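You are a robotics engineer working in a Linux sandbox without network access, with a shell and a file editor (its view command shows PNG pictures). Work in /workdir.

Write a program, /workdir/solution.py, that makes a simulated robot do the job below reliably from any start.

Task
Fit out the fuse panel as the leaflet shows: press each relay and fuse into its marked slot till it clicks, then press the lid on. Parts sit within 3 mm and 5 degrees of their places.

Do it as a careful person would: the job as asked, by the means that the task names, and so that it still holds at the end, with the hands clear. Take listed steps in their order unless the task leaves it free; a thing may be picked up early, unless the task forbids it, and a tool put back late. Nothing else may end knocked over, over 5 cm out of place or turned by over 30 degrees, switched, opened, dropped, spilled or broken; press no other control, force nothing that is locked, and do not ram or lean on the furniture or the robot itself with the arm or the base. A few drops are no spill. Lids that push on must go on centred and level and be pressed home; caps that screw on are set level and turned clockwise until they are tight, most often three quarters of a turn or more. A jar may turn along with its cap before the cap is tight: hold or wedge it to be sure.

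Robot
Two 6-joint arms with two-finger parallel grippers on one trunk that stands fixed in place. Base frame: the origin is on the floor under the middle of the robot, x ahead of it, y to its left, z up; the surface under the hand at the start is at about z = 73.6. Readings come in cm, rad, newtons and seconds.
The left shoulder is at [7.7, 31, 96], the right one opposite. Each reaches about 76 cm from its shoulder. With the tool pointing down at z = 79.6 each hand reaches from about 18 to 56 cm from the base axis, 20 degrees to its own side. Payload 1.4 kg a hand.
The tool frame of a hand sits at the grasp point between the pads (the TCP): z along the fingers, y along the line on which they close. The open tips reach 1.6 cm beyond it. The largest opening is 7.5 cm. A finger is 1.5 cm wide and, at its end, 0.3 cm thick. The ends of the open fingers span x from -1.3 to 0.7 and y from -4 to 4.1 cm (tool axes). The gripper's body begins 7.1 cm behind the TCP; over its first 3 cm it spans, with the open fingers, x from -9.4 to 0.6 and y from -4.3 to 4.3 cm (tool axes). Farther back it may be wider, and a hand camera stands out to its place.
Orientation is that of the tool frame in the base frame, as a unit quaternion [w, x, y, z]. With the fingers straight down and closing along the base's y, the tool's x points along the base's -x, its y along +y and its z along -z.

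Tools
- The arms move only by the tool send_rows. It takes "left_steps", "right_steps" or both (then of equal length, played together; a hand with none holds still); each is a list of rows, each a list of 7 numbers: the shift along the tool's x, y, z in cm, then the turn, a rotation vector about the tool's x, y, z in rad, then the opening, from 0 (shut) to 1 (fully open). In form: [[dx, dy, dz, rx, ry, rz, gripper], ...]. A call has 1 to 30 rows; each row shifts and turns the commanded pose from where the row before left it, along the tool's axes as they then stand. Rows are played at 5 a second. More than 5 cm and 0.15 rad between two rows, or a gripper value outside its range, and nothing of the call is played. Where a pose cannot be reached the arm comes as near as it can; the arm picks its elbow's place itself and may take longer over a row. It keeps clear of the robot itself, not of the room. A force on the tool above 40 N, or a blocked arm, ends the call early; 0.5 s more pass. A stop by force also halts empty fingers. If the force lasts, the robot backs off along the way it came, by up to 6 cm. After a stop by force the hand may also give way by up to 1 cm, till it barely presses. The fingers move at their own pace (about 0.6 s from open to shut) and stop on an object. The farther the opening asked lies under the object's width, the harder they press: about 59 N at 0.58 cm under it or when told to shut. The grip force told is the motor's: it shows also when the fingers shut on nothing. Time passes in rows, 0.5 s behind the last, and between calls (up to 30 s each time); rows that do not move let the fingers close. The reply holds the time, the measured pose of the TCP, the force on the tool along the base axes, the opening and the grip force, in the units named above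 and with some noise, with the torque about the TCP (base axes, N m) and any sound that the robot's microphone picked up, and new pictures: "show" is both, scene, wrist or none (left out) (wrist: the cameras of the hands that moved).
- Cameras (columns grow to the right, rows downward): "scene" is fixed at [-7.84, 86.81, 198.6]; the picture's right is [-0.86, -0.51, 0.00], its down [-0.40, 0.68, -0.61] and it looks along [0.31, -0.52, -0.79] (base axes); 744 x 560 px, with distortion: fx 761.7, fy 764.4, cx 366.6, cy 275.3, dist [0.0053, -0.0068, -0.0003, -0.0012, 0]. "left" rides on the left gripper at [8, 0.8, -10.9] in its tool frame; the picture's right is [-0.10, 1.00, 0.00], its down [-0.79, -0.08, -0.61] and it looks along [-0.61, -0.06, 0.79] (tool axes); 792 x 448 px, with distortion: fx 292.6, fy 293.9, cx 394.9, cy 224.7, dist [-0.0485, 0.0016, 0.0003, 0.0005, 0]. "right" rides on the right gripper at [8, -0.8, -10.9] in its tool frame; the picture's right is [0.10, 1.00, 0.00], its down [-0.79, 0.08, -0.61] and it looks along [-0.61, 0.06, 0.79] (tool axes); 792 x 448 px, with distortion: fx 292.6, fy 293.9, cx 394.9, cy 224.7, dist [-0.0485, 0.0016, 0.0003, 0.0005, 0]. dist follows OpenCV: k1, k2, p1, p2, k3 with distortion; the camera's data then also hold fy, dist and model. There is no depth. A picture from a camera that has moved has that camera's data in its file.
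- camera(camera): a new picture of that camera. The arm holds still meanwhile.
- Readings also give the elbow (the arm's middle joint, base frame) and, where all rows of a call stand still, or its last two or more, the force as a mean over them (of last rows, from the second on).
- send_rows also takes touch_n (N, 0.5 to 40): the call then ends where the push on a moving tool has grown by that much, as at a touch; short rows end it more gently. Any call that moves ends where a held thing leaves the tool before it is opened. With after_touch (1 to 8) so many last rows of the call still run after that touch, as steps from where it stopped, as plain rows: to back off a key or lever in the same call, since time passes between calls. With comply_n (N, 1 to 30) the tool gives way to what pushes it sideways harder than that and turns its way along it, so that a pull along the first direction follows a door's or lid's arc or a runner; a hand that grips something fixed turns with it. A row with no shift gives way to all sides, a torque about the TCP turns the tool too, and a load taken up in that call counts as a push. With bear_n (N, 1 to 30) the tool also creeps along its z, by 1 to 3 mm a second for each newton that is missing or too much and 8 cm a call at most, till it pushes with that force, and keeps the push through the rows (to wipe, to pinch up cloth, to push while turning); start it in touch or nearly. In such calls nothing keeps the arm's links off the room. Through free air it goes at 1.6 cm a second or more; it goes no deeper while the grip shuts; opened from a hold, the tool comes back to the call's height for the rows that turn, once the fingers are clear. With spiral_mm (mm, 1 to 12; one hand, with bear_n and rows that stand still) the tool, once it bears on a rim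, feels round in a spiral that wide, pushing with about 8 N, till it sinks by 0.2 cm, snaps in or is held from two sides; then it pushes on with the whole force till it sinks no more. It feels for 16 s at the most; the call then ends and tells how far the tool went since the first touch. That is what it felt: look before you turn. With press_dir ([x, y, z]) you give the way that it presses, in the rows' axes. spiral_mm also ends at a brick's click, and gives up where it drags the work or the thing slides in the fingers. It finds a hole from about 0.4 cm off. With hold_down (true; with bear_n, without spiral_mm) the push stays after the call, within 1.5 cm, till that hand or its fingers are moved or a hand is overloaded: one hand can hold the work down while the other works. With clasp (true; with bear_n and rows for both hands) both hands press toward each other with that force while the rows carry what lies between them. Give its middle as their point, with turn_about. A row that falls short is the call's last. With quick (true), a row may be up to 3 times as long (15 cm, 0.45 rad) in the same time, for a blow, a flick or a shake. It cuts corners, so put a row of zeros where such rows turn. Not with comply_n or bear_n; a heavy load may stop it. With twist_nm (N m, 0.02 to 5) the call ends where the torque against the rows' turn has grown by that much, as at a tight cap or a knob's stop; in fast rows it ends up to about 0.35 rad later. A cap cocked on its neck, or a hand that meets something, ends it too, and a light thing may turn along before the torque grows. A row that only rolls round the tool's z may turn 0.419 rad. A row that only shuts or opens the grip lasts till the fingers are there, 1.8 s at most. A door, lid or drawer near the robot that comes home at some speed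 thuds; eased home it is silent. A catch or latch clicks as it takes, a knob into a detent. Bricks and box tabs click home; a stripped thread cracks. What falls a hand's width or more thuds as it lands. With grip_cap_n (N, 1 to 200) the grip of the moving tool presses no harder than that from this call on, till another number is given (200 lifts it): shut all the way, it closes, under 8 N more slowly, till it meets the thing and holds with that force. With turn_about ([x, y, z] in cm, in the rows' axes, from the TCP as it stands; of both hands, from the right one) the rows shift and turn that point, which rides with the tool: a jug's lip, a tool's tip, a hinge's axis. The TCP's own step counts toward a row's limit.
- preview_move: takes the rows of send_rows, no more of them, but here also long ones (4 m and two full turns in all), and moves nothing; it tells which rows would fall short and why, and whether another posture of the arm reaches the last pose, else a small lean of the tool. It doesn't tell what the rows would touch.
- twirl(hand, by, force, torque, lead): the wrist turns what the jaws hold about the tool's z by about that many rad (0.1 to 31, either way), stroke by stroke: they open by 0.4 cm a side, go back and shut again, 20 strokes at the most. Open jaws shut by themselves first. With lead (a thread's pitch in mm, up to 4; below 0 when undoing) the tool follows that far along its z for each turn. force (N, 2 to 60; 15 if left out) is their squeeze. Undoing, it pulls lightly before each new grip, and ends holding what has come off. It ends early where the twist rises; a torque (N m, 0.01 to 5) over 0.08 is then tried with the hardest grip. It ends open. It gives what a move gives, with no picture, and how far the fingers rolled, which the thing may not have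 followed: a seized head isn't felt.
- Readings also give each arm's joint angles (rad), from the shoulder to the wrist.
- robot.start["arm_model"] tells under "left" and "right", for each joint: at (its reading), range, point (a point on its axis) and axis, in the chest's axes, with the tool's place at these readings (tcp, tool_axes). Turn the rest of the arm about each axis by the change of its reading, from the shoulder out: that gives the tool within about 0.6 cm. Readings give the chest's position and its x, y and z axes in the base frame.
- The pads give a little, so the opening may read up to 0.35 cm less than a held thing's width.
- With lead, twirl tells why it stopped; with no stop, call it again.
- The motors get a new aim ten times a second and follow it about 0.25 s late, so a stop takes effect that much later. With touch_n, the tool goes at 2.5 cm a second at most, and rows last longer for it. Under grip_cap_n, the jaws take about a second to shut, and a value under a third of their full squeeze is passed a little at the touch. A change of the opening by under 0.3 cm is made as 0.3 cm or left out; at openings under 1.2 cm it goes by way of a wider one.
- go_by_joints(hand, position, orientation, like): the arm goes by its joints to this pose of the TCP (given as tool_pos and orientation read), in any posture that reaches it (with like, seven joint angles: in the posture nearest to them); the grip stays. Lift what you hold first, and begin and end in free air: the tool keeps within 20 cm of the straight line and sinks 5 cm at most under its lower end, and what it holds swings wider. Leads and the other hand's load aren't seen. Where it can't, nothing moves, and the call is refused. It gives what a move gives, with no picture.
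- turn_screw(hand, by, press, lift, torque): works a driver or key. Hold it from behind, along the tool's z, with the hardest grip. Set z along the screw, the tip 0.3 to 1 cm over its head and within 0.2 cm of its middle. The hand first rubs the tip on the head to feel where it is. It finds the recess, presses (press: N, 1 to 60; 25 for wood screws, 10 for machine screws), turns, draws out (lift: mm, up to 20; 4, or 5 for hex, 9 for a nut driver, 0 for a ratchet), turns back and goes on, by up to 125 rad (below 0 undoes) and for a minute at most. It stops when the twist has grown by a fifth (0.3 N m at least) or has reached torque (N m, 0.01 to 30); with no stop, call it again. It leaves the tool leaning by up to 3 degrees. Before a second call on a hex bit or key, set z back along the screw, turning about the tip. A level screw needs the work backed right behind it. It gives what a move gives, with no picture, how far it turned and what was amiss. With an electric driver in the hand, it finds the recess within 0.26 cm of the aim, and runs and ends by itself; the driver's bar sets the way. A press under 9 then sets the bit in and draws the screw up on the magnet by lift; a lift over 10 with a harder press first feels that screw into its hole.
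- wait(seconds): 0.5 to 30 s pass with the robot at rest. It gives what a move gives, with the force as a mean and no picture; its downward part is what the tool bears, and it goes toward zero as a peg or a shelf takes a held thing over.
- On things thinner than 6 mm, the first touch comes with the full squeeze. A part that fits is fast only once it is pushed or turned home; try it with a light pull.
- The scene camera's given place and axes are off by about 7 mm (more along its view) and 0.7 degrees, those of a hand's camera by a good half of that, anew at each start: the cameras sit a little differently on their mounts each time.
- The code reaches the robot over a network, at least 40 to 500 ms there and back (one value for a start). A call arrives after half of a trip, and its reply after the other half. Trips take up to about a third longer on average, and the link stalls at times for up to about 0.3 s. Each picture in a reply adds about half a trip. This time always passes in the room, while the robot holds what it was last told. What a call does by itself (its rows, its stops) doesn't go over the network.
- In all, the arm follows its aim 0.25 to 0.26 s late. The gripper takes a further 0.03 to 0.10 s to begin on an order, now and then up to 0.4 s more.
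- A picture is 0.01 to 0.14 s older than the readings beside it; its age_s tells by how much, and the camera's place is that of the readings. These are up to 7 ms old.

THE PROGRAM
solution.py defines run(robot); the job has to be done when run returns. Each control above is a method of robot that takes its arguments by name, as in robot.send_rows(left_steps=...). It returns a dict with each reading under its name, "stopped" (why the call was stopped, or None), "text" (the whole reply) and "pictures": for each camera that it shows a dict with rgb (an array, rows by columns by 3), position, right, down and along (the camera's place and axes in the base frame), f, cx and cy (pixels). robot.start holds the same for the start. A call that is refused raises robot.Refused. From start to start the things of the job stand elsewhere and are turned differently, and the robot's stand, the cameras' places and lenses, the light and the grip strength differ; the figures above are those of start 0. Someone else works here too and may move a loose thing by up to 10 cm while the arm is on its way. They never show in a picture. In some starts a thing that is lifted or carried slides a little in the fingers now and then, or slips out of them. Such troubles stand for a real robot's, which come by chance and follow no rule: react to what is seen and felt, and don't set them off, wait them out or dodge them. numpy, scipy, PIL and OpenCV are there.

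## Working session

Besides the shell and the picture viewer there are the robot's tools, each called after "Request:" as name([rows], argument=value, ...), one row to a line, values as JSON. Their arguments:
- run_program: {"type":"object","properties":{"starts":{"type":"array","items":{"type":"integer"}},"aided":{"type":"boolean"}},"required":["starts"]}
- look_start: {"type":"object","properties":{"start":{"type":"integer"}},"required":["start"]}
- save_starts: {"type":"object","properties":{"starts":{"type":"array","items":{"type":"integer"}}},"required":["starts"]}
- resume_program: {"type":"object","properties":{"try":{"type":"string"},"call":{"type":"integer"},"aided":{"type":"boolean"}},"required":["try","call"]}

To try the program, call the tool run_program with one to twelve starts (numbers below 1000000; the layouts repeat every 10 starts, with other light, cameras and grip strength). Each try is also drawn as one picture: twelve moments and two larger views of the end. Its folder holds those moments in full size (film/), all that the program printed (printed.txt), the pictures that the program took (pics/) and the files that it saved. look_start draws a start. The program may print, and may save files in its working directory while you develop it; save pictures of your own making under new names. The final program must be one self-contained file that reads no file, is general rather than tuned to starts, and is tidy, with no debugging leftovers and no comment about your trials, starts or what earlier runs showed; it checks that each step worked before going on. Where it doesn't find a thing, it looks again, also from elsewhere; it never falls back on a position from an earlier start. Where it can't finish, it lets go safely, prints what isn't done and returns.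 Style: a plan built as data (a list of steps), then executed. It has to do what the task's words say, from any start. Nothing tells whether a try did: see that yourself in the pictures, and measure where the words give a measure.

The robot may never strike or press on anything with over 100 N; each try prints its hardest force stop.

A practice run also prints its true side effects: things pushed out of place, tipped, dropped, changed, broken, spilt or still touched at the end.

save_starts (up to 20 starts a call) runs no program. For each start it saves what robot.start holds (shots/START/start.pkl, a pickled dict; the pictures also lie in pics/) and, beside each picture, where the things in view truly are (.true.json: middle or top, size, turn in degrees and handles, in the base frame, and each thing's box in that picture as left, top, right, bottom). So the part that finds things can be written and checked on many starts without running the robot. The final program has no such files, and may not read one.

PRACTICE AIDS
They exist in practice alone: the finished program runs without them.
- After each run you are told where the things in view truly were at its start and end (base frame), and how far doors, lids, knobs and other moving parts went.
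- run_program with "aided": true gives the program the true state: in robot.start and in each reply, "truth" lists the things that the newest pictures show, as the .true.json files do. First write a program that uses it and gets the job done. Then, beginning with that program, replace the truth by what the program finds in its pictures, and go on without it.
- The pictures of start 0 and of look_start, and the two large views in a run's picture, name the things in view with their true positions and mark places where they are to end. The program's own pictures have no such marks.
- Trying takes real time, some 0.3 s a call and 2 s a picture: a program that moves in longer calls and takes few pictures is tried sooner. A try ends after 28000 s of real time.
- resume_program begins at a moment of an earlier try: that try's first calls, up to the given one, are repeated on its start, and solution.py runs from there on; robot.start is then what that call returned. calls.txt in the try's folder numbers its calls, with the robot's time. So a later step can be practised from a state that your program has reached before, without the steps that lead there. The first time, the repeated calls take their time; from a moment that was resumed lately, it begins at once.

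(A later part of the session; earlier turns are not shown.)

```bash
cd /workdir && cat src/90_handling.py src/94_fitting.py
```

```text
# ---------------------------------------------------------------- handling

DRAG_PUSH = 4.0
DRAG_SLIP = 0.055
LID_WEIGHT = 2.0


class Handler(Planner):
    """Picks things up, puts them down and drags them."""

    def above(self, arm, pose, height):
        """The tool pose raised as far as the arm can reach, up to that height."""
        poses = self.bench.over(pose, np.linspace(height, 1, 5))
        return poses[np.argmax(arm.margin(arm.kin.solve(poses)) > 0.01)]

    def hover(self, arm, pose, height):
        """Goes to that height over the tool pose, and gives the view from there."""
        goal = self.above(arm, pose, height)
        self.travel(arm, arm.kin.solve(goal), still=1, show="wrist")
        view = arm.look()
        arm.anchor()
        if length(difference(goal, arm.pose)[:3]) > (5 if arm.load and arm.load.shape is LID else 2.5):
            raise Setback(f"something holds the {arm.name} arm back")
        return view

    def approach(self, move, opening, height):
        move.arm.opening = opening
        self.confirm(move.thing, self.hover(move.arm, move.thing.pose @ move.grasp, height))

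    def settle(self, arm, pose, tolerance, tries=3):
        """Corrects the tool's place till it is within the tolerance along each of its axes."""
        for _ in range(tries):
            if np.all(np.abs(difference(pose, arm.pose)[:3]) < tolerance):
                break
            arm.slide(pose, 0.3)

    def rise(self, arm, height=5.0):
        """Lifts the hand, and tells whether it has come free."""
        goal = self.above(arm, arm.pose, height)
        arm.slide(goal)
        if length(difference(goal, arm.pose)[:3]) > 1.5:
            arm.anchor()
        return length(difference(goal, arm.pose)[:3]) < 2.5

    def grip(self, move):
        """Shuts the fingers on the thing and notes how it sits between them. Close looks help only from above."""
        arm, thing, shape = move.arm, move.thing, move.thing.shape
        from_above = (thing.pose @ move.grasp)[2, 0] > -0.5
        self.approach(move, grip_width(shape) + finger_room(thing), shape.hover)
        arm.slide(raised(thing.pose @ move.grasp, 1.4), still=1, show="wrist" if from_above else "none")
        if from_above:
            self.refine(thing, arm.look(), 0.45)
        self.settle(arm, thing.pose @ move.grasp, [0.17, 0.25, 0.2])
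        off, thing.lost = difference(thing.pose @ move.grasp, arm.pose), True
        if length(off[:3]) > 0.6:
            raise Setback(f"something keeps the fingers from the {thing.kind}")
        arm.set_opening(0, show="wrist")
        if not -0.4 < arm.width - grip_width(shape, move.grasp) < 0.08:
            thing.seated &= arm.width > 0.4
            raise Setback(f"the fingers missed the {thing.kind}")
        view, hold = arm.look(), inverse(nudge(move.grasp, off * [1, 0, 1, 0, 1, 0]))
        if from_above and self.hidden(thing, view) == 0 and shape is not LID:
            pose, _ = snap(view, shape.grip, view.tool @ hold, level_spread(thing.pose, 0.15, 0.01), 0.3, held=True)
            hold = inverse(view.tool) @ pose
        arm.load, arm.hold, arm.imprint, thing.lost = thing, hold, Imprint(view, shape, hold), False
        return view

    def pull_out(self, arm):
        """Pulls harder and harder, till the held thing comes out of its seat."""
        thing, tool, point = arm.load, arm.pose, arm.hold[:3, 3]
        thing.seated = False
        for force in range(3, 30, 3):
            arm.ramp((arm.pushing(raised(tool, 0.3), force * UP, point), 3))
            if (arm.pose_under(force * UP, point) - tool)[2, 3] > 1:
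                return
        thing.seated = True
        self.let_go(arm, 0.6)
        raise Setback(f"the {thing.kind} is stuck")

    def pick(self, move):
        view = self.grip(move)
        if move.thing.seated:
            self.pull_out(move.arm)
        self.rise(move.arm, move.thing.shape.hover)
        if self.hidden(move.thing, view):
            move.arm.imprint = Imprint(move.arm.look(), move.thing.shape, move.arm.hold)

    def bring(self, arm, pose, height):
        """Carries the held thing to over that pose. Gives the view from there, and whether the thing has slid."""
        view = self.hover(arm, pose @ inverse(arm.hold), height)
        if abs(arm.width - arm.imprint.width) > 0.4:
            raise Setback(f"the {arm.load.kind} has slipped")
        slide = arm.imprint.slide(view)
        if slide is not None:
            arm.hold = slide @ arm.hold
            arm.imprint = Imprint(view, arm.load.shape, arm.hold)
        return view, slide is not None

    def let_go(self, arm, room=FINGER_ROOM):
        arm.load = None
        arm.set_opening(arm.width + room)
        self.rise(arm)

    def put_down(self, move):
        arm, thing, pose = move.arm, move.thing, move.goal
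        self.bring(arm, pose, thing.shape.hover - 2)
        tool = pose @ inverse(arm.hold)
        arm.slide(raised(tool, 0.4))
        arm.ramp((arm.pushing(tool, -1.5 * UP, arm.hold[:3, 3]), 4))
        thing.pose = shifted(pose, ((arm.pose @ arm.hold)[:3, 3] - pose[:3, 3]) * [1, 1, 0])
        self.let_go(arm)

    def carry(self, move):
        self.pick(move)
        self.put_down(move)

    def paces(self, arm, start, end, grasp):
        """Tool poses, one to a row, that take a thing along; slowly, as joints that trail their commands would lift the tips."""
        step, shares = difference(start, end), np.linspace(0, 1, 41)
        turns = np.abs(np.diff(arm.kin.solve(nudge(start, np.outer(shares, step)) @ grasp), axis=0)).max(axis=1)
        rows = np.append(0, np.cumsum(np.maximum(turns / 0.018, length(step[:3]) / 20)))
        return nudge(start, np.outer(np.interp([0, 0, 0.3, *np.arange(1, rows[-1] + 1)], rows, shares), step)) @ grasp

    def drag(self, move):
        arm, thing = move.arm, move.thing
        self.approach(move, 1.2 if abs((thing.pose @ move.grasp)[2, 1]) < 0.1 else 0.0, 3)
        tools = self.paces(arm, thing.pose, move.goal, move.grasp)
        self.settle(arm, raised(tools[0], 0.4), 0.2)
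        arm.ramp((arm.pushing(tools[0], -0.7 * DRAG_PUSH * UP), 4))
        arm.stroke(tools, DRAG_PUSH * (0.3 * unit(move.goal[:3, 3] - thing.place) - UP))
        arm.ramp((arm.pushing(arm.pose_under(-DRAG_PUSH * UP), -2 * UP), 2))
        thing.pose = shifted(move.goal, (arm.pose - tools[-1] - DRAG_SLIP * (move.goal - thing.pose))[:3, 3] * [1, 1, 0])
        self.rise(arm, 3.5)
        arm.set_opening(FULL_OPENING - 2, show="wrist")
        self.confirm(thing, arm.look())

    def tug(self, move):
        arm, lid = move.arm, move.thing
        self.approach(move, FULL_OPENING, LID.hover)
        tools, lid.lost = self.paces(arm, lid.pose, move.goal, move.grasp), True
        arm.slide(raised(tools[0], 1.4))
        self.settle(arm, tools[0], 0.17)
        arm.set_opening(0)
        if arm.width > 1:
            lid.pose = move.goal
            arm.stroke(tools, LID_WEIGHT / 2 * UP)
        self.let_go(arm)

    def topple(self, move):
        self.approach(move, 0.0, 3)
        move.thing.lost = True
        for pose in move.thing.pose, move.goal:
            move.arm.slide(pose @ move.grasp, 0.2)
        self.rise(move.arm)

    def rake(self, move):
        """The lid is lowered with its weight borne, and then left to lie on the part while it is drawn back."""
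        arm, part = move.arm, move.part
        self.pick(move)
        self.bring(arm, move.goal, LID.hover)
        tools = self.paces(arm, move.goal, shifted(move.goal, move.pull), inverse(arm.hold))
        part.pose, part.lost = shifted(part.pose, move.pull), True
        arm.ramp(*((arm.pushing(raised(tools[0], height), LID_WEIGHT * UP, arm.hold[:3, 3]), 6) for height in (3, 0)))
        arm.stroke(tools, unit(move.pull) - 0.7 * UP)
        self.rise(arm, LID.hover)
        self.put_down(self.plan_put_down(arm))
# ---------------------------------------------------------------- fitting

BEATS = np.arange(25)
ZIGZAG = np.transpose([0.36 * np.sin(BEATS * np.pi / 12), 0.24 * np.sin(BEATS * np.pi / 3) * np.minimum(1, (25 - BEATS) / 6)])
STIR = np.sqrt(np.sin(np.pi * BEATS / 24.001))[:, None] * heading(1.05 * BEATS)[:, :2]
# Each rub: its shifts, and the side force for each cm of them that makes the soft joints follow against friction.
PART_RUBS = [(ZIGZAG, (1, 5)), (-ZIGZAG, (2.5, 6)), (0.35 * STIR, 4), (1.5 * ZIGZAG, (1, 5))]
LID_RUBS = [(0.5 * STIR, 0), (0.8 * STIR, 1), (1.1 * STIR, 1)]
# Each push: its force, how far the part is rocked, and how high above its seat the part may be after it.
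PUSHES = [(8, 0, 1.05), (13, 0, 0.95), (18, 0, 0.85), (23, 0, 0.8), (22, 0.06, 0.8), (22, -0.06, 0.8)]


class Fitter(Handler):
    """Presses parts into their slots and the lid onto the panel."""

    def seen_seat(self, arm, view, seat):
        """The seat as the hand's own camera places it."""
        clear = view.clear.copy()
        boxes = [apply(thing.pose, thing.shape.corners[0] * 1.1) for thing in self.bench.things if thing.seated]
        for box in (*boxes, *apply(view.tool @ arm.hold, arm.load.shape.corners + 0.1 * CORNERS)):
            fill_hull(clear, view.project(box), 0)
        local, share, information = self.marks.align(view, inverse(view.pose) @ self.panel.pose, clear)
        prior = np.diag(np.array([0.3, 0.3, 0.2, 0.005, 0.005, 0.005]) ** -2)
        off = np.linalg.solve(information + prior, information @ difference(self.panel.pose, view.pose @ local))
        if share < 0.5 or length(off[:3]) > 2:
            return seat
        return nudge(self.panel.pose, off) @ inverse(self.panel.pose) @ seat

    def rub(self, arm, seat, shifts, firmness):
        """Slides the held thing about on the mouth of its seat. Gives the seat as it lies if the thing has caught in it."""
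        point = apply(arm.hold, arm.load.shape.points[:, 2].min() * UP)
        mouth = raised(seat, SEAT_DEPTH) @ inverse(arm.hold)
        self.settle(arm, raised(mouth, 0.4), [0.2, 0.1, 0.2], 2)
        arm.stroke(shifted(mouth, shifts @ seat[:3, :2].T), (shifts * firmness) @ seat[:3, :2].T - 2.5 * UP, point)
        return shifted(seat, (apply(arm.pose_under(-2.5 * UP, point), point) - apply(mouth, point)) * [1, 1, 0])

    def bear_down(self, arm, seat, force):
        """Pushes the held thing toward the seat; gives how far it still is above it."""
        point = arm.hold[:3, 3]
        arm.ramp((arm.pushing(raised(seat, 0.6 * (force > 6)) @ inverse(arm.hold), -force * UP, point), 3))
        return apply(arm.pose_under(-force * UP, point), point)[2] - seat[2, 3]

    def press(self, arm, seat, strength=1.0):
        """Pushes harder and harder, as long as the held thing sinks, till it clicks. Tells whether it has gone in."""
        lid, heights = arm.load.shape is LID, []
        with suppress(Setback):
            for force, tilt, highest in PUSHES:
                place = nudge(seat, np.append([0, 0, 0], (0 if lid else tilt) * arm.hold[1, :3]))
                heights.append(self.bear_down(arm, place, strength * force))
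                if arm.clicked or not -0.9 < heights[-1] < (0.7 if lid else highest):
                    break
        heights.append(self.bear_down(arm, place, 4))
        entered = heights[-1] < 1 and (arm.clicked or -0.9 < min(heights[-2:]) < (0.4 if lid else 0.8))
        if entered:
            self.bear_down(arm, place, 0.5)
        return entered

    def leave_seated(self, arm, seat):
        thing = arm.load
        thing.pose, thing.seated = raised(seat, 0 if arm.clicked else 0.4), True
        try:
            self.let_go(arm, 0.6)
        finally:
            thing.clicked = arm.clicked

    def doubt(self, arm):
        """A thing that twice would not go in may be the wrong way round: a relay by a quarter turn."""
        thing = arm.load
        thing.doubts += 1
        if thing.doubts > 1 and thing.shape is RELAY:
            thing.pose, arm.hold = thing.pose @ level_pose(np.pi / 2), arm.hold @ level_pose(np.pi / 2)
        thing.lost = thing.doubts % 2 == 1

    def insert(self, arm, goal, view):
        """Feels the held thing into its seat and presses it. Tells whether it has gone in; then it is left there."""
        lid = arm.load.shape is LID
        seat = goal if lid else self.seen_seat(arm, view, goal)
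        arm.clicked, arm.load.pushes, entered = False, 0, False
        try:
            entered = any(self.press(arm, self.rub(arm, seat, *rub)) for rub in (LID_RUBS if lid else PART_RUBS))
            if not entered and not self.rise(arm):
                entered = self.bear_down(arm, seat, 0.5) < 1.5
        finally:
            if entered or arm.clicked:
                self.leave_seated(arm, goal)
        return not arm.load

    def fit(self, move):
        """A thing that has slid in the fingers would sit askew, so it is put down to be taken afresh."""
        arm, thing, from_slot = move.arm, move.thing, move.thing.seated
        self.pick(move)
        view, has_slid = self.bring(arm, move.goal, thing.shape.hover)
        thing.slides += has_slid
        if has_slid and thing.slides < 5 and not from_slot:
            self.put_down(self.plan_put_down(arm))
        elif not self.insert(arm, move.goal, view):
            if from_slot:
                self.insert(arm, thing.pose, self.bring(arm, thing.pose, thing.shape.hover)[0])
            else:
                self.doubt(arm)
            raise Setback(f"the {thing.kind} does not go in")

    def push(self, move):
        """Takes a thing that has gone in without a click afresh, and presses harder."""
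        arm, thing = move.arm, move.thing
        arm.clicked = False
        self.grip(move)
        thing.pushes += 1
        seat = raised(move.goal, -0.4)
        try:
            self.press(arm, shifted(seat, (arm.pose @ arm.hold - seat)[:3, 3] * [1, 1, 0]), 1.4)
        finally:
            self.leave_seated(arm, seat)
        if not thing.clicked:
            raise Setback(f"the {thing.kind} does not click")
```

```bash
cd /workdir && cat src/99_run.py src/84_finding.py
```

```text
# ---------------------------------------------------------------- the job

ATTEMPTS = 20
ELBOW_ROOM = 14.0
SLOTS = list(np.ndindex(3, 5))
FITTED_PARTS = Shape(((0, 0, 1), (6, 10.5, 1.6)))


def first_possible(moves, default=Move(np.inf)):
    return next((move for move in moves if np.isfinite(move.cost)), default)


class Worker(Fitter):
    """Does the steps of the job, planning anew after each move and each setback."""

    def __init__(self, robot):
        super().__init__(robot)
        self.upset = False

    def recover(self):
        """Gets the hands empty and off the work."""
        for arm in self.arms:
            thing = arm.load
            if arm.adrift:
                arm.anchor()
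            if thing and arm.width < 0.5:
                thing.pose = shifted(thing.pose, (arm.pose[:3, 3] - thing.place) * [1, 1, 0])
                thing.lost, arm.load = True, None
            if arm.load:
                self.rise(arm)
                self.make(self.plan_put_down(arm))
            elif arm.pose[2, 3] < self.bench.level + 11:
                self.let_go(arm, FINGER_ROOM * (arm.opening < arm.width - 0.3))
        self.upset = any(arm.adrift for arm in self.arms)

    def persist(self, next_move, attempts=ATTEMPTS):
        """Makes move after move, till there is no next one."""
        reason, self.failed = "it is out of sight or reach", {arm: [] for arm in self.arms}
        for _ in range(attempts):
            try:
                if self.upset:
                    self.recover()
                move = next_move()
                if move is None:
                    return
                if np.isinf(move.cost):
                    break
                self.make(move)
            except Setback as setback:
                self.upset, reason = True, setback
        raise Setback(reason)

    def make(self, move):
        """Makes the move. The posture in which it fails is shunned from then on."""
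        start = move.thing.pose
        try:
            getattr(self, move.action)(move)
        except Setback:
            self.failed[move.arm].append(move.arm.kin.solve((move.goal if move.arm.load else start) @ move.grasp))
            raise

    def find_lost(self):
        for thing in self.loose():
            if thing.lost:
                self.search(thing)

    def seat(self, row, column):
        return self.panel.pose @ frame(origin=slot_centre(row, column) + (FUSE if row else RELAY).half * UP)

    def plan_move(self, things, seat, direct=True):
        """The easiest move that brings one of the things nearer to the seat. Sliding is for want of a good grasp."""
        moves = [self.plan_carry(thing, seat, direct) for thing in things]
        if all(move.cost > 9 or move.thing.shape is LID for move in moves):
            moves += [self.plan_slide(thing, seat) for thing in things if not thing.seated]
        return easiest(moves)

    def plan_clearing(self, lid, pose):
        """Takes away a part that lies where the lid would have to be put down on its way to that pose."""
        parts = [thing for thing in self.loose() if thing.small]
        with self.bench.imagined(less=parts):
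            move = self.plan_carry(lid, pose)
        if np.isinf(move.cost):
            return move
        room = apply(move.goal, 0.6 * LID.points)
        return easiest(self.plan_carry(part, self.seat(1, 2), False, room) for part in parts if length(room - part.place).min() < 9)

    def plan_rake(self, part, lid):
        """A part beyond the fingers' reach is drawn in with the lid, which may have to be taken anew first."""
        poses, pulls, costs = self.rakings(part, lid)
        if np.isinf(costs).all():
            return Move(np.inf)
        move = self.plan_move([lid], poses[costs.argmin()])
        if np.isinf(move.cost):
            return self.plan_clearing(lid, poses[costs.argmin()])
        return replace(move, action="rake", part=part, pull=pulls[costs.argmin()]) if move.action == "fit" else move

    def remedies(self, things, seat, direct=True):
        """Moves in the order of choice: of one of the things, of a part that hems them in, of the lid as a rake."""
        yield self.plan_move(things, seat, direct)
        lying = [thing for thing in things if not thing.seated]
        for thing, other in product(lying, self.loose()):
            if other not in things and length(apply(other.pose, other.shape.points) - thing.place).min() < ELBOW_ROOM:
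                yield self.plan_move([other], self.seat(1, 2), direct=False)
        for thing, lid in product(lying, self.loose("lid")):
            if thing.small and self.reach(thing.place) > 66:
                yield self.plan_rake(thing, lid)

    def plan_aside(self, thing):
        """A move that helps the thing to a handy place on the bench."""
        return first_possible(self.remedies([thing], self.seat(1, 2), direct=False))

    def gather(self):
        """Brings in the parts that could not be grasped where they lie once the panel is full, as far as it can."""
        def next_move():
            self.find_lost()
            with self.bench.imagined(more=[Thing("parts", FITTED_PARTS, self.panel.pose)]):
                awkward = [thing for thing in self.loose() if thing.small and np.isinf(self.least_effort(thing))]
            return first_possible(map(self.plan_aside, sorted(awkward, key=lambda thing: self.reach(thing.place))), None)

        with suppress(Setback):
            self.persist(next_move, 3 * ATTEMPTS)

    def occupant(self, kind, seat):
        return next((thing for thing in self.bench.things
                     if thing.seated and thing.shape is shape_of(kind) and length(thing.place - seat[:3, 3]) < PITCH / 2), None)

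    def plan_rejection(self, thing):
        """A thing that will not click is taken out again. A pale relay may have been mistaken for the other kind."""
        thing.pushes, kind = 0, {"FAN": "MAIN", "MAIN": "FAN"}.get(thing.kind)
        if kind and sum(other.kind == kind and other.clicked for other in self.bench.things) < LEAFLET[0].count(kind):
            for other in self.loose(kind)[:1]:
                other.kind = thing.kind
            thing.kind = kind
        return self.plan_aside(thing)

    def plan_install(self, kind, seat, twin=None):
        """The next move toward filling the seat, if any.

        Where the hand has no room at the seat for a fuse as it comes off the bench, the fuse goes into the other
        slot of its rating first, and is taken from there anew.
        """
        thing = self.occupant(kind, seat)
        if thing:
            return None if thing.clicked else self.plan_push(thing) if thing.pushes < 2 else self.plan_rejection(thing)
        self.find_lost()
        if not self.loose(kind):
            self.search(Thing(kind, shape_of(kind), self.panel.pose))
        things, blocker = self.loose(kind), self.blocker(shape_of(kind), seat)
        if blocker:
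            return self.plan_aside(blocker)
        if things and twin is not None and np.all(self.outlook(things[0], seat, self.bench.without())[1][2:] > 9):
            return self.plan_install(kind, twin) or self.plan_carry(self.occupant(kind, twin), seat)
        return first_possible(self.remedies(things, seat))

    def fill_slot(self, row, column):
        """Also fills an earlier slot again that has given up its part for this one."""
        kind, seat = LEAFLET[row][column], self.seat(row, column)
        twin = next((slot for slot in SLOTS if LEAFLET[slot[0]][slot[1]] == kind and slot != (row, column)), None)
        self.persist(lambda: self.plan_install(kind, seat, twin and self.seat(*twin)))
        if twin and twin < (row, column):
            self.persist(lambda: self.plan_install(kind, self.seat(*twin)))

    def close_lid(self):
        self.persist(lambda: self.plan_install("lid", raised(self.panel.pose, LID.half[2] - SEAT_DEPTH)))

    def withdraw(self):
        for arm in self.arms:
            self.persist(lambda: self.park(arm))


@dataclass(frozen=True)
class Step:
    """A step is begun only when all steps of the earlier stages are done, unless it is always due."""

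    stage: int
    title: str
    action: callable
    arguments: tuple = ()
    always: bool = False


PLAN = [
    Step(0, "find the panel", Worker.find_panel),
    Step(1, "look over the bench", Worker.survey),
    Step(2, "learn the arms' errors", Worker.learn_errors),
    Step(3, "find the parts", Worker.take_stock),
    Step(4, "bring the parts within reach", Worker.gather),
    *(Step(5, f"fit {LEAFLET[row][column]} into slot {column + 1} of row {row + 1}", Worker.fill_slot, (row, column))
      for row, column in SLOTS),
    Step(6, "press the lid on", Worker.close_lid),
    Step(7, "take the hands away", Worker.withdraw, always=True),
]


def execute(worker, plan):
    """Does the steps stage by stage; one that fails gets a second go at the end of its stage. Gives what is left, and why."""
    undone = dict.fromkeys(plan, "an earlier step is not done")
    for step in sorted(2 * plan, key=lambda step: step.stage):
        if step in undone and (step.always or all(other.stage >= step.stage for other in undone)):
            try:
                step.action(worker, *step.arguments)
                del undone[step]
            except Setback as setback:
                undone[step] = setback
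    return undone


def run(robot):
    for step, reason in execute(Worker(robot), PLAN).items():
        print(f"Not done: {step.title} ({reason}).")
# ---------------------------------------------------------------- finding things

SURE_MATCH = 1.6


@dataclass
class Match:
    """How well the colour fits, how well everything does, and how clear it is which way the blades point."""

    colour: float
    overall: float
    clarity: float
    pose: np.ndarray


class Finder(Observer):
    """Keeps track of where the loose things are."""

    def hidden(self, thing, view, pose=None):
        """The share of the thing's grip that other things hide in the view."""
        middle, half = thing.shape.grip
        corners = apply(thing.pose if pose is None else pose, middle + 0.8 * CORNERS * half)
        rays = np.linspace(corners, view.pose[:3, 3], 60)
        heights = look_up(self.bench.heights([other for other in self.bench.things if other is not thing]), rays)
        return np.any(rays[..., 2] < self.bench.level + heights, axis=0).mean()

    def best_views(self, views, thing, pose):
        def worth(view):
            ray = (view.pose - pose)[:3, 3]
            shown = sample(view.clear, view.project(pose[:3, 3] + CORNERS * [2, 2, 1])).mean()
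            return shown and (shown * (1 - 0.9 * self.hidden(thing, view, pose))) ** 3 * ray[2] ** 2 / length(ray) ** 4

        return [view for view in sorted(views, key=worth, reverse=True)[:5] if worth(view) > 0]

    def spot(self, thing, views, area, rest):
        """The best match for the thing, resting in that way, within an area of the bench.

        The lid has to be dark from top to foot, which tells it from the drawings on the leaflet.
        """
        shape = thing.shape
        half = np.abs(rest[:3, :3]) @ shape.half
        heights = rest[2, 3] + half[2] * np.array([1, -0.9] if shape is LID else [1])
        score, centre, yaw = best_rectangle(self.bench.overlay(views, thing.kind, heights) * area, half[:2])
        ground = level_pose(yaw, [*centre, self.bench.level])
        views = self.best_views(views, thing, ground @ rest)
        turns = level_pose(np.arange(0, 4, 1 if shape is RELAY else 2) * np.pi / 2) @ rest
        evidence = 0.1 * (length(rotvec(inverse(thing.pose) @ ground @ turns)) < np.pi / 4)
        steps, shares = [np.zeros(6)], [0.05]
        for view in views:
            pose, share = snap(view, shape.body, ground @ rest, level_spread(rest))
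            steps.append(difference(ground, pose @ inverse(rest)) * [1, 1, 0, 0, 0, 1])
            shares.append(share)
            evidence += [share * blade_evidence(view, shape, pose @ inverse(rest) @ turn) for turn in turns]
        pose = nudge(ground, np.average(steps, axis=0, weights=np.square(shares))) @ turns[evidence.argmax()]
        agreement = sum(snap(view, shape.body, pose, level_spread(pose, 0, 0), 0.2)[1] for view in views) / max(len(views), 1)
        second, first = np.sort(evidence)[-2:] / (sum(shares) + 0.5)
        return Match(score, score + agreement + first, first - second, pose)

    def identify(self, thing, views, area, rests, levels=(0,)):
        """The best convincing match for the thing in the area, on the tops at those levels where nothing else lies."""
        others = self.bench.heights([other for other in self.bench.things if other not in (thing, self.panel)])
        others = np.maximum(others, PANEL_HEIGHT * (self.bench.heights([self.panel]) > PANEL_HEIGHT / 2))
        small, matches = thing.small, []
        area = area & (self.bench.inland > 0) & (small * self.bench.fixed == 0)
        for level, rest in product(levels, rests):
            vacant = area & (np.abs(others - level) < 0.1)
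            for _ in range(3 if small else 1):
                match = self.spot(thing, views, vacant, raised(rest, level))
                if match.colour > 0.4 and match.overall > 1.2 * small + 0.3 * (level > 0):
                    match.overall += 0.15 * (rest[2, :3] @ thing.pose[2, :3] > 0.9) - 0.3 * (level > 0)
                    matches.append(match)
                if match.colour < 0.4 or match.overall > SURE_MATCH:
                    break
                vacant &= fill_hull(blank_map(), cells(apply(match.pose, thing.shape.corners[0])), 1) == 0
        return max(matches, key=lambda match: match.overall, default=None)

    def enter(self, things, views):
        """Puts those of the things on the chart that the views show, and gives the others."""
        for thing in things:
            match = self.identify(thing, views, self.bench.top, thing.shape.rests[:1])
            if match:
                thing.pose = match.pose
                thing.lost = thing.small and (match.clarity < 0.1 or match.overall < SURE_MATCH)
                self.bench.things.append(thing)
        return [thing for thing in things if thing not in self.bench.things]

    def take_stock(self):
        self.bench.things = [self.panel]
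        large = [("stand", shape) for shape in STANDS] + [("lid", LID)]
        for stock in large, [(kind, shape_of(kind)) for row in LEAFLET[::-1] for kind in row]:
            missing = [Thing(kind, shape, self.panel.pose) for kind, shape in stock]
            missing = self.enter(missing, self.views)
            for look_again in self.fill_gaps, self.look_afresh:
                missing = missing and self.enter(missing, look_again())
            self.bench.chart(self.views)
        pale = [thing for thing in self.bench.things if thing.kind in ("FAN", "MAIN")]
        for thing, kind in zip(sorted(pale, key=self.whiteness), sorted(thing.kind for thing in pale)):
            thing.kind = kind
        self.views = []
        self.choose_parking()

    def whiteness(self, thing):
        """The main relay is lighter and a little warmer than the fans' relays."""
        top, values, weights = thing.place + grid([-0.6, 0, 0.6], [-0.6, 0, 0.6], [1.4]), [0.0], [1e-6]
        for view in self.best_views(self.views, thing, thing.pose):
            red, green, blue = np.median(sample(view.rgb, view.project(top)), axis=0) + 1
            shown = np.median(sample(likeness(view, thing.kind) * view.clear, view.project(top)))
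            values.append(np.log(green * red / blue / view.brightness))
            weights.append((shown * unit(view.pose[:3, 3] - thing.place)[2]) ** 2)
        return np.average(values, weights=weights)

    def refine(self, thing, view, reach):
        """Corrects the thing's pose from a close picture; tells whether the picture shows it there."""
        if self.hidden(thing, view) > 0.3:
            return False
        spread = level_spread(thing.pose, 0.5, 0.03) if thing.shape is LID or thing.seated else level_spread(thing.pose)
        pose, share = snap(view, thing.shape.grip, thing.pose, spread, reach)
        agrees = share > (0.2 if thing.shape is LID else 0.33)
        if thing.shape is FUSE and share < 0.6:
            crosswise = frame(rot(np.pi / 2 * UP) @ pose[:3, :3], pose[:3, 3])
            agrees &= snap(view, thing.shape.grip, crosswise, spread, reach)[1] < share + 0.1
        turn = rotvec(pose @ inverse(thing.pose)) * UP
        if agrees and not (thing.seated and length(turn) > 0.08):
            thing.pose = frame(rot(turn) @ thing.pose[:3, :3], [*pose[:2, 3], thing.place[2]])
        return agrees

    def confirm(self, thing, view):
        if not self.refine(thing, view, 0.8) and not (thing.vouched or thing.seated):
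            thing.lost = True
            raise Setback(f"the {thing.kind} is not where it was")
        thing.vouched = False

    def search(self, thing):
        """Looks for a thing round its last place, then all over the bench. A thing that is not found is forgotten."""
        around = thing.place * [1, 1, 0] + grid(np.arange(-12, 13, 3), np.arange(-12, 13, 3), [self.bench.level])
        near = fill_hull(blank_map(), cells(around + length(thing.shape.half) * np.sign(around - thing.place)), 1) > 0
        tops = [0] if thing.shape is LID else [0, 2 * STANDS[0].half[2], PANEL_HEIGHT, 2 * LID.half[2]]
        rounds, views, thing.lost = [(self.bench_points(), 9, self.bench.top, tops)], [], True
        if thing in self.bench.things:
            rounds.insert(0, (around, 3, near, [0]))
        for points, count, area, levels in rounds:
            views += self.scan(points, count, (12, 30))
            match = self.identify(thing, views, area, thing.shape.rests, levels)
            if match:
                break
        self.bench.things = [other for other in self.bench.things if other is not thing]
        if match:
            thing.vouched = length(match.pose[:3, 3] - thing.place) < 0.7
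            thing.pose, thing.lost = match.pose, False
            self.bench.things.append(thing)
```

```bash
cd /workdir && cat src/80_moving.py src/86_planning.py
```

```text
# ---------------------------------------------------------------- moving about

BENCH_UNDER_CHEST = 22.0


class Mover:
    """Takes the hands from place to place, clear of everything known."""

    def __init__(self, robot):
        self.robot = robot
        chest = frame(np.transpose(robot.start["chest axes"]), robot.start["chest position"])
        self.arms = [Arm(robot, name, chest) for name in ("left", "right")]
        self.random = np.random.default_rng(0)
        hands = [apply(arm.pose, CORNERS * 12) for arm in self.arms]
        self.bench = Bench(chest[2, 3] - BENCH_UNDER_CHEST, chest, hands)
        self.parking = {arm: self.drawn_in(arm, arm.joints[0]) for arm in self.arms}

    def drawn_in(self, arm, swing):
        place = arm.kin.base * [1, 1, 0] + 19 * heading(swing) + (self.bench.level + 28) * UP
        return arm.kin.within(arm.kin.solve(frame(tool_axes(swing, 0.0), place)), 0.16)

    def choose_parking(self):
        """An idle arm waits as far out to its side as there is room."""
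        obstacles = self.bench.without()
        for arm, swing in product(self.arms, np.arange(-0.3, 1.2, 0.15)):
            posture = self.drawn_in(arm, swing * np.sign(arm.kin.base[1]))
            centres, radii = arm.balls(posture, FULL_OPENING)
            if (obstacles.distance(centres) - radii).min() > 2:
                self.parking[arm] = posture

    def partner(self, arm):
        return self.arms[arm is self.arms[0]]

    def partner_balls(self, arm, parked=True):
        other = self.partner(arm)
        posture = self.parking[other] if parked else other.posture
        centres, radii = other.balls(posture, other.opening)
        hand = apply(other.kin.forward(posture), [[0, 0, -2], [-4.4, 0, -8], [7, 0, -11.5]])
        return np.vstack([hand, centres[radii > 3.5]]), np.append([6, 7.5, 4], radii[radii > 3.5]) + 2

    def park(self, arm):
        if np.abs(arm.posture - self.parking[arm]).max() > 0.1:
            self.travel(arm, self.parking[arm], alone=False)

    def route(self, arm, goal, obstacles):
        """Postures that lead to the goal: up, across by way of a free posture, and down."""
        kin, start = arm.kin, arm.posture
        other = self.partner_balls(arm, parked=False)
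        ends = kin.forward(np.array([start, goal]))
        lifted = kin.solve(raised(ends[:, None], np.array([0, 3, 6, 10, 15, 22])))
        first, last = np.repeat(lifted[0], 6, axis=0), np.tile(lifted[1], (6, 1))
        best = (np.inf, np.inf, None)
        for spread in (0, 0.15, 0.15, 0.3, 0.3, 0.3, 0.3, 0.5, 0.5, 0.5, 0.5, 0.5, 0.7, 0.7, 0.7, 0.7):
            middle = (first + last) / 2 + spread * self.random.normal(size=first.shape)
            inner = [kin.within(posture, 0.16) for posture in (first, middle, last)]
            corners = np.array(np.broadcast_arrays(start, *inner, goal))
            way = np.vstack([np.linspace(a, b, n) for a, b, n in zip(corners, corners[1:], (6, 16, 16, 6))])
            tool = kin.forward(way)
            centres, radii = arm.balls(way, arm.width)
            room = np.minimum(obstacles.clearance(arm, way, max(arm.width, arm.opening), other),
                              (centres[..., 2] - radii).min(axis=-1) - self.bench.level)
            cost = np.abs(np.diff(corners, axis=0) * [1.5, 1.5, 1, 1, 1, 0.7]).max(axis=-1).sum(axis=0)
            if arm.load:
                load = apply(tool @ arm.hold, arm.load.shape.points)
                gaps = [obstacles.distance(load), obstacles.trunk_distance(load), load[..., 2] - self.bench.level]
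                room = np.minimum(room, np.min(gaps, axis=(0, -1)))
                cost += 8 * (not arm.load.small) * (1 - (tool @ arm.hold)[..., 2, 2].min(axis=0))
                cost += 3 * (look_up(self.bench.inland, tool[..., :3, 3]) < 6).mean(axis=0)
            moved = [length(centres - centres[end]).min(axis=-1) for end in (0, -1)]
            wanted = np.minimum(np.minimum(room[0] + 0.25 * moved[0], room[-1] + 0.25 * moved[1]) - 0.2, 2.5)
            lack = np.maximum(wanted - room, 0).max(axis=0)
            cost += 4 * lack + 20 * np.maximum(np.minimum(wanted, 0.8) - room, 0).max(axis=0)
            choice = cost.argmin()
            if cost[choice] < best[0]:
                best = cost[choice], lack[choice], corners[1:, choice]
            if best[1] < 0.3:
                break
        if best[1] > 2:
            raise Setback(f"the {arm.name} arm has no free way")
        return best[2]

    def travel(self, arm, goal, beside=None, alone=True, **options):
        if alone:
            self.park(self.partner(arm))
        postures = self.route(arm, goal, self.bench.without(arm.load, beside))
        arm.follow(arm.reading_at(postures), **options)
# ---------------------------------------------------------------- planning

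BATCH = 700
FINGER_ROOM = 1.4
SLOT_ROOM = 0.9
TIP_CORNERS = np.array([[0.7, 0, 1.6], [-0.8, 0, 1.6]])
HALF_TURNS = level_pose(np.array([0, np.pi]))


def grasps(shape):
    """The tool poses, in the thing's frame, by which it may be held. Those that reach farthest hold it short of its middle."""
    pitches = np.radians([12, 24, 34, 42, 48, 53, 57, 61, 64, 68, 78, 90, 102, 115, 124, 130, 137])
    pitches = [*-pitches[:3], 0, *pitches[:10]] if shape is LID else [*-pitches, 0, *pitches]
    yaw, pitch = grid(np.arange(0, 4, 2 if shape is FUSE else 1) * np.pi / 2, pitches).T
    axes = tool_axes(yaw, pitch)
    if shape is FUSE:
        tips = heading(yaw) * (np.sign(pitch) * (0.4 - 0.75 * np.abs(np.cos(pitch))))[:, None]
        return frame(axes, tips - axes @ TIP_CORNERS.mean(axis=0))
    short = np.interp(np.abs(pitch), np.radians([53, 64, 78]), [0, 0.6, 0])[:, None] * shape.grip[1] * [1, 1, 0]
    return frame(axes, shape.grip[0] - axes[..., 2] * (short + [1, 1, 1.4 if shape is LID else 1]))


def grip_width(shape, grasp=frame()):
    return 2 * shape.grip[1] @ np.abs(grasp[:3, 1])


def finger_room(thing):
    return SLOT_ROOM if thing.seated else FINGER_ROOM


@dataclass
class Move:
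    """The arm takes the thing by that tool pose in its frame, and brings it to the goal pose.

    Used as a rake, the thing goes on from there by the pull, and draws the part along.
    """

    cost: float
    action: str = ""
    thing: Thing = None
    arm: Arm = None
    grasp: np.ndarray = None
    goal: np.ndarray = None
    part: Thing = None
    pull: np.ndarray = None


def easiest(moves):
    return min(moves, key=lambda move: move.cost, default=Move(np.inf))


class Planner(Finder):
    """Chooses how to take a thing, and where to put it down on its way."""

    def __init__(self, robot):
        super().__init__(robot)
        self.failed = {arm: [] for arm in self.arms}

    def loose(self, kind=None):
        return [thing for thing in self.bench.things if thing.shape in (FUSE, RELAY, LID)
                and not thing.seated and kind in (None, thing.kind)]

    def reach(self, points):
        return np.min([length(points[..., :2] - arm.kin.base[:2]) for arm in self.arms], axis=0)

    def effort(self, tools, obstacles, opening, hover):
        """How awkward the tool poses are for each arm (last axis); infinite where they cannot be taken."""
        costs = np.full((len(tools), 2), np.inf)
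        for (side, arm), first in product(enumerate(self.arms), range(0, len(tools), BATCH)):
            postures = arm.kin.solve(self.bench.over(tools[first:first + BATCH, None], np.array([0, hover])))
            margins = arm.margin(postures).min(axis=1)
            reached = np.flatnonzero(margins > 0.016)
            if len(reached):
                postures, margins, reached = postures[reached], margins[reached], first + reached
                centres, radii = arm.balls(postures[:, 0], opening)
                above = (centres[..., 2] - radii - 0.5 * (radii > 1.5)).min(axis=1) > self.bench.level - 0.1
                room = obstacles.clearance(arm, postures, opening, self.partner_balls(arm)).min(axis=1)
                cost = 0.08 / margins + 0.3 / np.maximum(room + 0.25, 0.01) + 6 * np.maximum(tools[reached, 2, 2] + 0.6, 0)
                cost += sum(2 * np.exp(-length(postures[:, 0] - bad) ** 2 / 0.05) for bad in self.failed[arm])
                costs[reached, side] = np.where(above & (room > -0.1), cost, np.inf)
        return costs

    def grasp_effort(self, shape, poses, obstacles, room=FINGER_ROOM, hover=5):
        """The effort for each pose of the thing, each grasp and each arm."""
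        holds = grasps(shape)
        up = poses[:, None, 2:3, :3] @ holds[:, :3, :3]
        level = (np.abs(up[..., 0, 1]) < 0.1) & (up[..., 0, 2] < -0.4) & (up[..., 0, 0] < 0.7)
        pose, grasp = np.nonzero(level | (shape is LID) & (np.abs(up[..., 0, 1]) > 0.7))
        costs = np.full((len(poses), len(holds), 2), np.inf, np.float32)
        costs[pose, grasp] = self.effort(poses[pose] @ holds[grasp], obstacles, grip_width(shape) + room, hover)
        return costs

    def least_effort(self, thing):
        return self.grasp_effort(thing.shape, thing.pose[None], self.bench.without(thing)).min()

    def stops(self, shape, obstacles, count=22):
        """Poses in which a thing can be put down with room to spare, spread over the reach of the arms."""
        radius = length(shape.points).max()
        spots = grid(np.arange(-10, 70, 2), np.arange(-90, 90, 2), [self.bench.level])
        free = np.minimum(obstacles.flat[..., 0], self.bench.inland - 4 * (shape is not LID))
        room = look_up(free, spots) - min(radius, 8)
        spots, room = (values[(room > 2) & (self.reach(spots) < 51 + radius)] for values in (spots, room))
        chosen, apart = [], np.full(len(spots), 99.0)
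        for _ in range(min(count, len(spots))):
            chosen.append(np.argmax(apart * np.minimum(room, 6)))
            apart = np.minimum(apart, length(spots - spots[chosen[-1]]))
        spot, turn, rest = grid(range(len(chosen)), range(16), range(1 if shape is FUSE else len(shape.rests))).astype(int).T
        poses = level_pose((turn + spot / count) * np.pi / 8, spots[chosen][spot]) @ shape.rests[rest]
        return poses[look_up(free, apply(poses, shape.points)).min(axis=-1) > 1.5]

    def may_be_tilted(self, thing, obstacles):
        points = apply(thing.pose, thing.shape.points)
        return look_up(obstacles.flat, points)[:, 0].min() < 0.3 or points[:, 2].min() > self.bench.level + 0.5

    def blocker(self, shape, seat):
        """A loose part that has to go, to make room for the hand at the seat."""
        parts = [None, *(thing for thing in self.loose() if thing.small or shape is not LID)]
        for count, part in enumerate(parts, 1):
            if np.isfinite(self.grasp_effort(shape, seat[None], self.bench.without(*parts[:count]), 0.3, shape.hover).min()):
                return part
        return None

    def outlook(self, thing, seat, obstacles, regrasps=True):
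        """The goals for the held thing, the two seats first, and the effort to go by each goal, grasp and arm."""
        shape, seats = thing.shape, seat @ HALF_TURNS
        fitting = 2 * self.grasp_effort(shape, seats, obstacles, 0.3, shape.hover)
        if not regrasps:
            return seats, fitting
        stops, to_go = self.stops(shape, obstacles), fitting.min(axis=0)
        handling = self.grasp_effort(shape, stops, obstacles)
        onward = length((stops - seat)[:, :3, 3])
        detour = 1.5 + 0.004 * (length(stops[:, :3, 3] - thing.place) + onward) + 0.2 * (shape is LID) * np.maximum(35 - onward, 0)
        for _ in range(4):
            by_stop = handling + ((handling + to_go).min(axis=(1, 2)) + detour)[:, None, None]
            to_go = np.minimum(to_go, by_stop.min(axis=0, initial=np.inf))
        return np.concatenate([seats, stops]), np.concatenate([fitting, by_stop])

    def plan_carry(self, thing, seat, direct=True, shunned=()):
        """The first move on the easiest way to the seat, over any number of regrasps.

        Unless it is direct, this move puts the thing down away from its present place and from the shunned ones.
        """
        obstacles = self.bench.without(thing)
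        taking = self.grasp_effort(thing.shape, thing.pose[None], obstacles, finger_room(thing))[0]
        if np.isinf(taking.min()):
            return Move(np.inf)
        tilted = self.may_be_tilted(thing, obstacles) and not thing.seated
        for regrasps in (False, True):
            goals, efforts = self.outlook(thing, seat, obstacles, regrasps)
            totals = taking + efforts + 3 * (tilted & (goals[:, 2, :3] @ thing.pose[2, :3] < 0.9))[:, None, None]
            totals[:2] += 9 * tilted
            if not direct:
                totals[:2] = totals[length(goals[:, None, :3, 3] - [thing.place, *shunned]).min(axis=1) < 10] = np.inf
            if totals.min() < 2.5:
                break
        goal, grasp, side = np.unravel_index(totals.argmin(), totals.shape)
        return Move(totals.min(), "fit" if goal < 2 else "carry", thing, self.arms[side], grasps(thing.shape)[grasp], goals[goal])

    def plan_put_down(self, arm):
        """Where the held thing is best put: back in its place, or else near it."""
        thing, obstacles = arm.load, self.bench.without(arm.load)
        stops = np.concatenate([thing.pose[None], self.stops(thing.shape, obstacles)])
        costs = self.effort(stops @ inverse(arm.hold), obstacles, arm.width + FINGER_ROOM, 3)[:, self.arms.index(arm)]
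        costs[0] += 9 * self.may_be_tilted(thing, obstacles)
        costs += 0.02 * length(difference(thing.pose, stops) * [1, 1, 1, 10, 10, 10])
        return Move(costs.min(), "put_down", thing, arm, inverse(arm.hold), stops[costs.argmin()])

    def plan_push(self, thing):
        """How a thing that stands in its seat is best taken, from as nearly above as can be, to be pushed home."""
        holds = grasps(thing.shape)
        costs = self.grasp_effort(thing.shape, thing.pose[None], self.bench.without(thing), finger_room(thing))[0]
        costs = costs + 3 * (1 + holds[:, 2, 2:3])
        grasp, side = np.unravel_index(costs.argmin(), costs.shape)
        return Move(costs.min(), "push", thing, self.arms[side], holds[grasp], thing.pose)

    def way_home(self, obstacles):
        """A chart of how far a thing has to be dragged, round the others, to be within easy reach."""
        points = MAP_ORIGIN + 2 * CELL * np.stack(np.meshgrid(*(np.arange(size // 2) for size in MAP_SIZE)), axis=-1)
        reach, room, inland = self.reach(points), obstacles.flat[::2, ::2, 0], self.bench.inland[::2, ::2]
        toll = (0.5 + 1.5 * (room < 2) + 6 * (room < 1.2) + 9 * (inland == 0) + np.clip(reach - 66, 0, 9) / 6).astype(np.float32)
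        way = np.where((reach < 50) & (room > 4) & (inland > 12), 0, 999).astype(np.float32)
        for step in range(120):
            kernel = cv2.getStructuringElement(cv2.MORPH_CROSS if step % 2 else cv2.MORPH_RECT, (3, 3))
            way = np.minimum(way, cv2.erode(way, kernel) + toll * (1 if step % 2 else 1.4))
        return cv2.resize(way, MAP_SIZE)

    def touches(self, thing, arm):
        """Tool poses in which the fingertips rest on the thing's top."""
        yaws = np.arange(0, 2 * np.pi, 0.13)
        yaw, lean, roll = np.vstack([grid(yaws, np.arange(-0.55, 0.7, 0.1), [0]),
                                     grid(yaws, np.arange(0.5, 1.15, 0.1), [-1.2, 1.2])]).T
        axes = tool_axes(yaw, lean) @ rot(np.outer(roll, UP))
        tips, outward = lowest(apply(frame(axes), TIP_CORNERS)), unit((thing.top - arm.kin.base) * [1, 1, 0])
        return frame(axes, thing.top - tips + 0.3 * np.abs(axes[:, 2, 1:2]) * UP + 0.15 * outward)

    def slides(self, thing, obstacles, to_go=0):
        """The ways to slide the thing, as steps, and how much is left to do after each; infinite where it is blocked."""
        distance, direction, turn = grid([1, 2.5, 4.5, 7, 10, 14], np.arange(24) * np.pi / 12, [0, -0.45, 0.45, -0.9, 0.9]).T
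        shares = np.linspace(0, 1, 13)[:, None]
        slides = level_pose(shares * turn, thing.place + (shares * distance)[..., None] * heading(direction)) @ frame(origin=-thing.place)
        room = look_up(np.minimum(obstacles.flat[..., 0], self.bench.inland), apply(slides @ thing.pose, thing.shape.points))
        crowding = np.maximum(0.5 - room, 0).sum(axis=-1)
        free, after = crowding.max(axis=0) <= crowding[0] + 0.5, np.full(len(turn), np.inf)
        ends, way = slides[-1, free] @ thing.pose, self.way_home(obstacles)
        gain = look_up(way, thing.place) - look_up(way, ends[:, :3, 3])
        taking = (2 * self.grasp_effort(thing.shape, ends, obstacles) + 0.3 * to_go).min(axis=(1, 2))
        after[free] = np.minimum(taking, np.where(gain > 1, 9, np.inf)) - 0.1 * np.minimum(gain, 30)
        return slides, after + 0.03 * distance + np.abs(turn)

    def plan_drag(self, thing, seat):
        """The fingertips bear on the thing behind its middle, so that it does not tip, and slide it nearer."""
        obstacles, best = self.bench.without(thing), Move(np.inf)
        to_go = self.outlook(thing, seat, obstacles)[1].min(axis=0)
        for side, arm in enumerate(self.arms):
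            tools = self.touches(thing, arm)
            tools = tools[np.isfinite(self.effort(raised(tools, 0.4), self.bench.without(), 0.9, 3)[:, side])]
            if not len(tools) or np.isinf(to_go.min()):
                continue
            slides, after = self.slides(thing, obstacles, to_go - to_go.min())
            pulls = unit(apply(slides[-1], thing.place) - thing.place)
            behind = 0.5 * pulls * np.minimum(1 / np.abs(pulls @ thing.pose[:3, :3] / thing.shape.half).max(axis=1, keepdims=True), 1.6)
            behind *= 1.35 if thing.shape is RELAY else 1
            starting = self.effort(tools, obstacles, 0.9, 3)[:, side] + np.abs(tools[:, 2, 1]) + self.random.uniform(0, 1, len(tools))
            for tool in tools[np.argsort(starting)[:25]]:
                usable = np.flatnonzero(np.isfinite(after) & ((slides[-1, :, 0, 1] == 0) | (abs(tool[2, 1]) < 0.1)))
                usable = usable[np.argsort(after[usable])[:60]]
                ways = slides[::6, usable] @ shifted(tool, -behind[usable])
                efforts = self.effort(ways.reshape(-1, 4, 4), obstacles, 0.9, 3)[:, side].reshape(3, -1)
                costs = 5 + to_go.min() + abs(tool[2, 1]) + after[usable] + 2 * efforts.mean(axis=0)
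                if costs.min(initial=np.inf) < best.cost:
                    goal = slides[-1, usable[costs.argmin()]] @ thing.pose
                    best = Move(costs.min(), "drag", thing, arm, inverse(thing.pose) @ ways[0, costs.argmin()], goal)
        return best

    def plan_topple(self, thing):
        """A fuse that stands on edge is laid flat by a stroke of the shut fingers across its top."""
        moves, everything, others = [], self.bench.without(), self.bench.without(thing)
        for (side, arm), way in product(enumerate(self.arms), np.outer([-3.4, 3.4], thing.pose[:3, 0])):
            tools = shifted(self.touches(thing, arm), -2 * unit(way) - 0.8 * UP)
            efforts = self.effort(tools, everything, 0.9, 3) + self.effort(shifted(tools, way), others, 0.9, 3)
            edgewise = tools[:, :3, 0] @ unit(way)
            costs = efforts[:, side] + np.abs(tools[:, 2, 1]) + np.maximum(2 * edgewise, -9 * edgewise)
            moves.append(Move(costs.min(), "topple", thing, arm, inverse(thing.pose) @ tools[costs.argmin()], shifted(thing.pose, way)))
        return easiest(moves)

    def plan_tug(self, lid):
        """A lid that is hard to grasp is drawn nearer by a pinch of its handle, too slight and askew to lift it by."""
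        obstacles, before = self.bench.without(lid), self.least_effort(lid)
        yaw, skew, lean = grid(np.arange(4) * np.pi / 2, [-0.18, -0.09, 0, 0.09, 0.18], np.radians([53, 57, 61, 64, 66, 68])).T
        axes = tool_axes(yaw + skew, lean)
        tips = LID.grip[0] + heading(yaw) * (1 - LID.grip[1]) + 0.5 * UP
        pinches = frame(axes, tips - axes @ TIP_CORNERS.mean(axis=0))
        efforts = self.effort(lid.pose @ pinches, obstacles, FULL_OPENING, 3) + 4 * np.abs(skew)[:, None]
        if np.isinf(efforts.min()) or before < 2:
            return Move(np.inf)
        pinch, side = np.unravel_index(efforts.argmin(), efforts.shape)
        slides, after = self.slides(lid, obstacles)
        goals = slides[-1] @ lid.pose
        costs = np.where(after < before, after, np.inf) + 0.2 * length(goals[:, :3, 3] - lid.place)
        costs += self.effort(goals @ pinches[pinch], obstacles, FULL_OPENING, 3)[:, side]
        return Move(costs.min(), "tug", lid, self.arms[side], pinches[pinch], goals[costs.argmin()])

    def plan_slide(self, thing, seat):
        return self.plan_topple(thing) if thing.on_edge else self.plan_drag(thing, seat) if thing.small else self.plan_tug(thing)

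    def rakings(self, thing, lid):
        """Poses in which the lid, on its side, slants down over the thing's far edge, with the pull and the cost of each."""
        slides, after = self.slides(thing, self.bench.without(thing))
        straight = np.flatnonzero(np.isfinite(after) & (slides[-1, :, 0, 1] == 0) & (length(slides[-1, :, :3, 3]) > 2))
        slide, skew, slant, side, beyond, aside = grid(straight, [-0.2, 0, 0.2], [0.15, 0.3, 0.55], [-1, 1], [0.4, 1.4], [-1, 0, 1]).T
        pulls = slides[-1, slide.astype(int), :3, 3]
        costs = after[slide.astype(int)] + 0.3 * np.maximum(self.reach(thing.place + pulls), 66)
        costs += np.abs(skew) + 2 * np.abs(aside) + 2 * (slant < 0.2) - 3 * beyond
        yaw = np.arctan2(-pulls[:, 1], -pulls[:, 0]) + skew
        turned = frame(tool_axes(yaw, np.pi / 2 - slant) @ rot(np.outer(side * np.pi / 2, UP)) @ tool_axes(np.pi / 2, np.pi / 2).T)
        corners = apply(thing.pose, thing.shape.corners[0]) - thing.place
        edge = ((heading(yaw) @ corners.T).max(axis=1) + beyond)[:, None] * heading(yaw) + aside[:, None] * heading(yaw + np.pi / 2)
        edge[:, 2] = corners[:, 2].max() - beyond * np.tan(slant)
        poses = shifted(turned, thing.place + edge - lowest(apply(turned, LID.corners[0])))
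        ways, obstacles = shifted(poses, np.linspace(0, pulls, 6)), self.bench.without(thing, lid)
        flanks = LID.points[np.abs(LID.points[:, 0]) == LID.half[0]]
        clear = np.all([obstacles.distance(apply(way, flanks)).min(axis=-1) > 0.3 for way in ways], axis=0)
        efforts = sum(self.grasp_effort(LID, ways[end, clear], obstacles, 0.3, LID.hover) for end in (0, -1))
        return poses[clear], pulls[clear], costs[clear] + (efforts + self.taking_effort(lid)).min(axis=(1, 2), initial=np.inf)

    def taking_effort(self, lid):
        """How hard it is to get hold of the lid by each grasp and arm: where it lies, or after it is put down elsewhere."""
        obstacles = self.bench.without(lid)
        efforts = self.grasp_effort(LID, np.concatenate([lid.pose @ HALF_TURNS, self.stops(LID, obstacles)]), obstacles)
        efforts[2:] += 2
        return efforts.min(axis=0)
```

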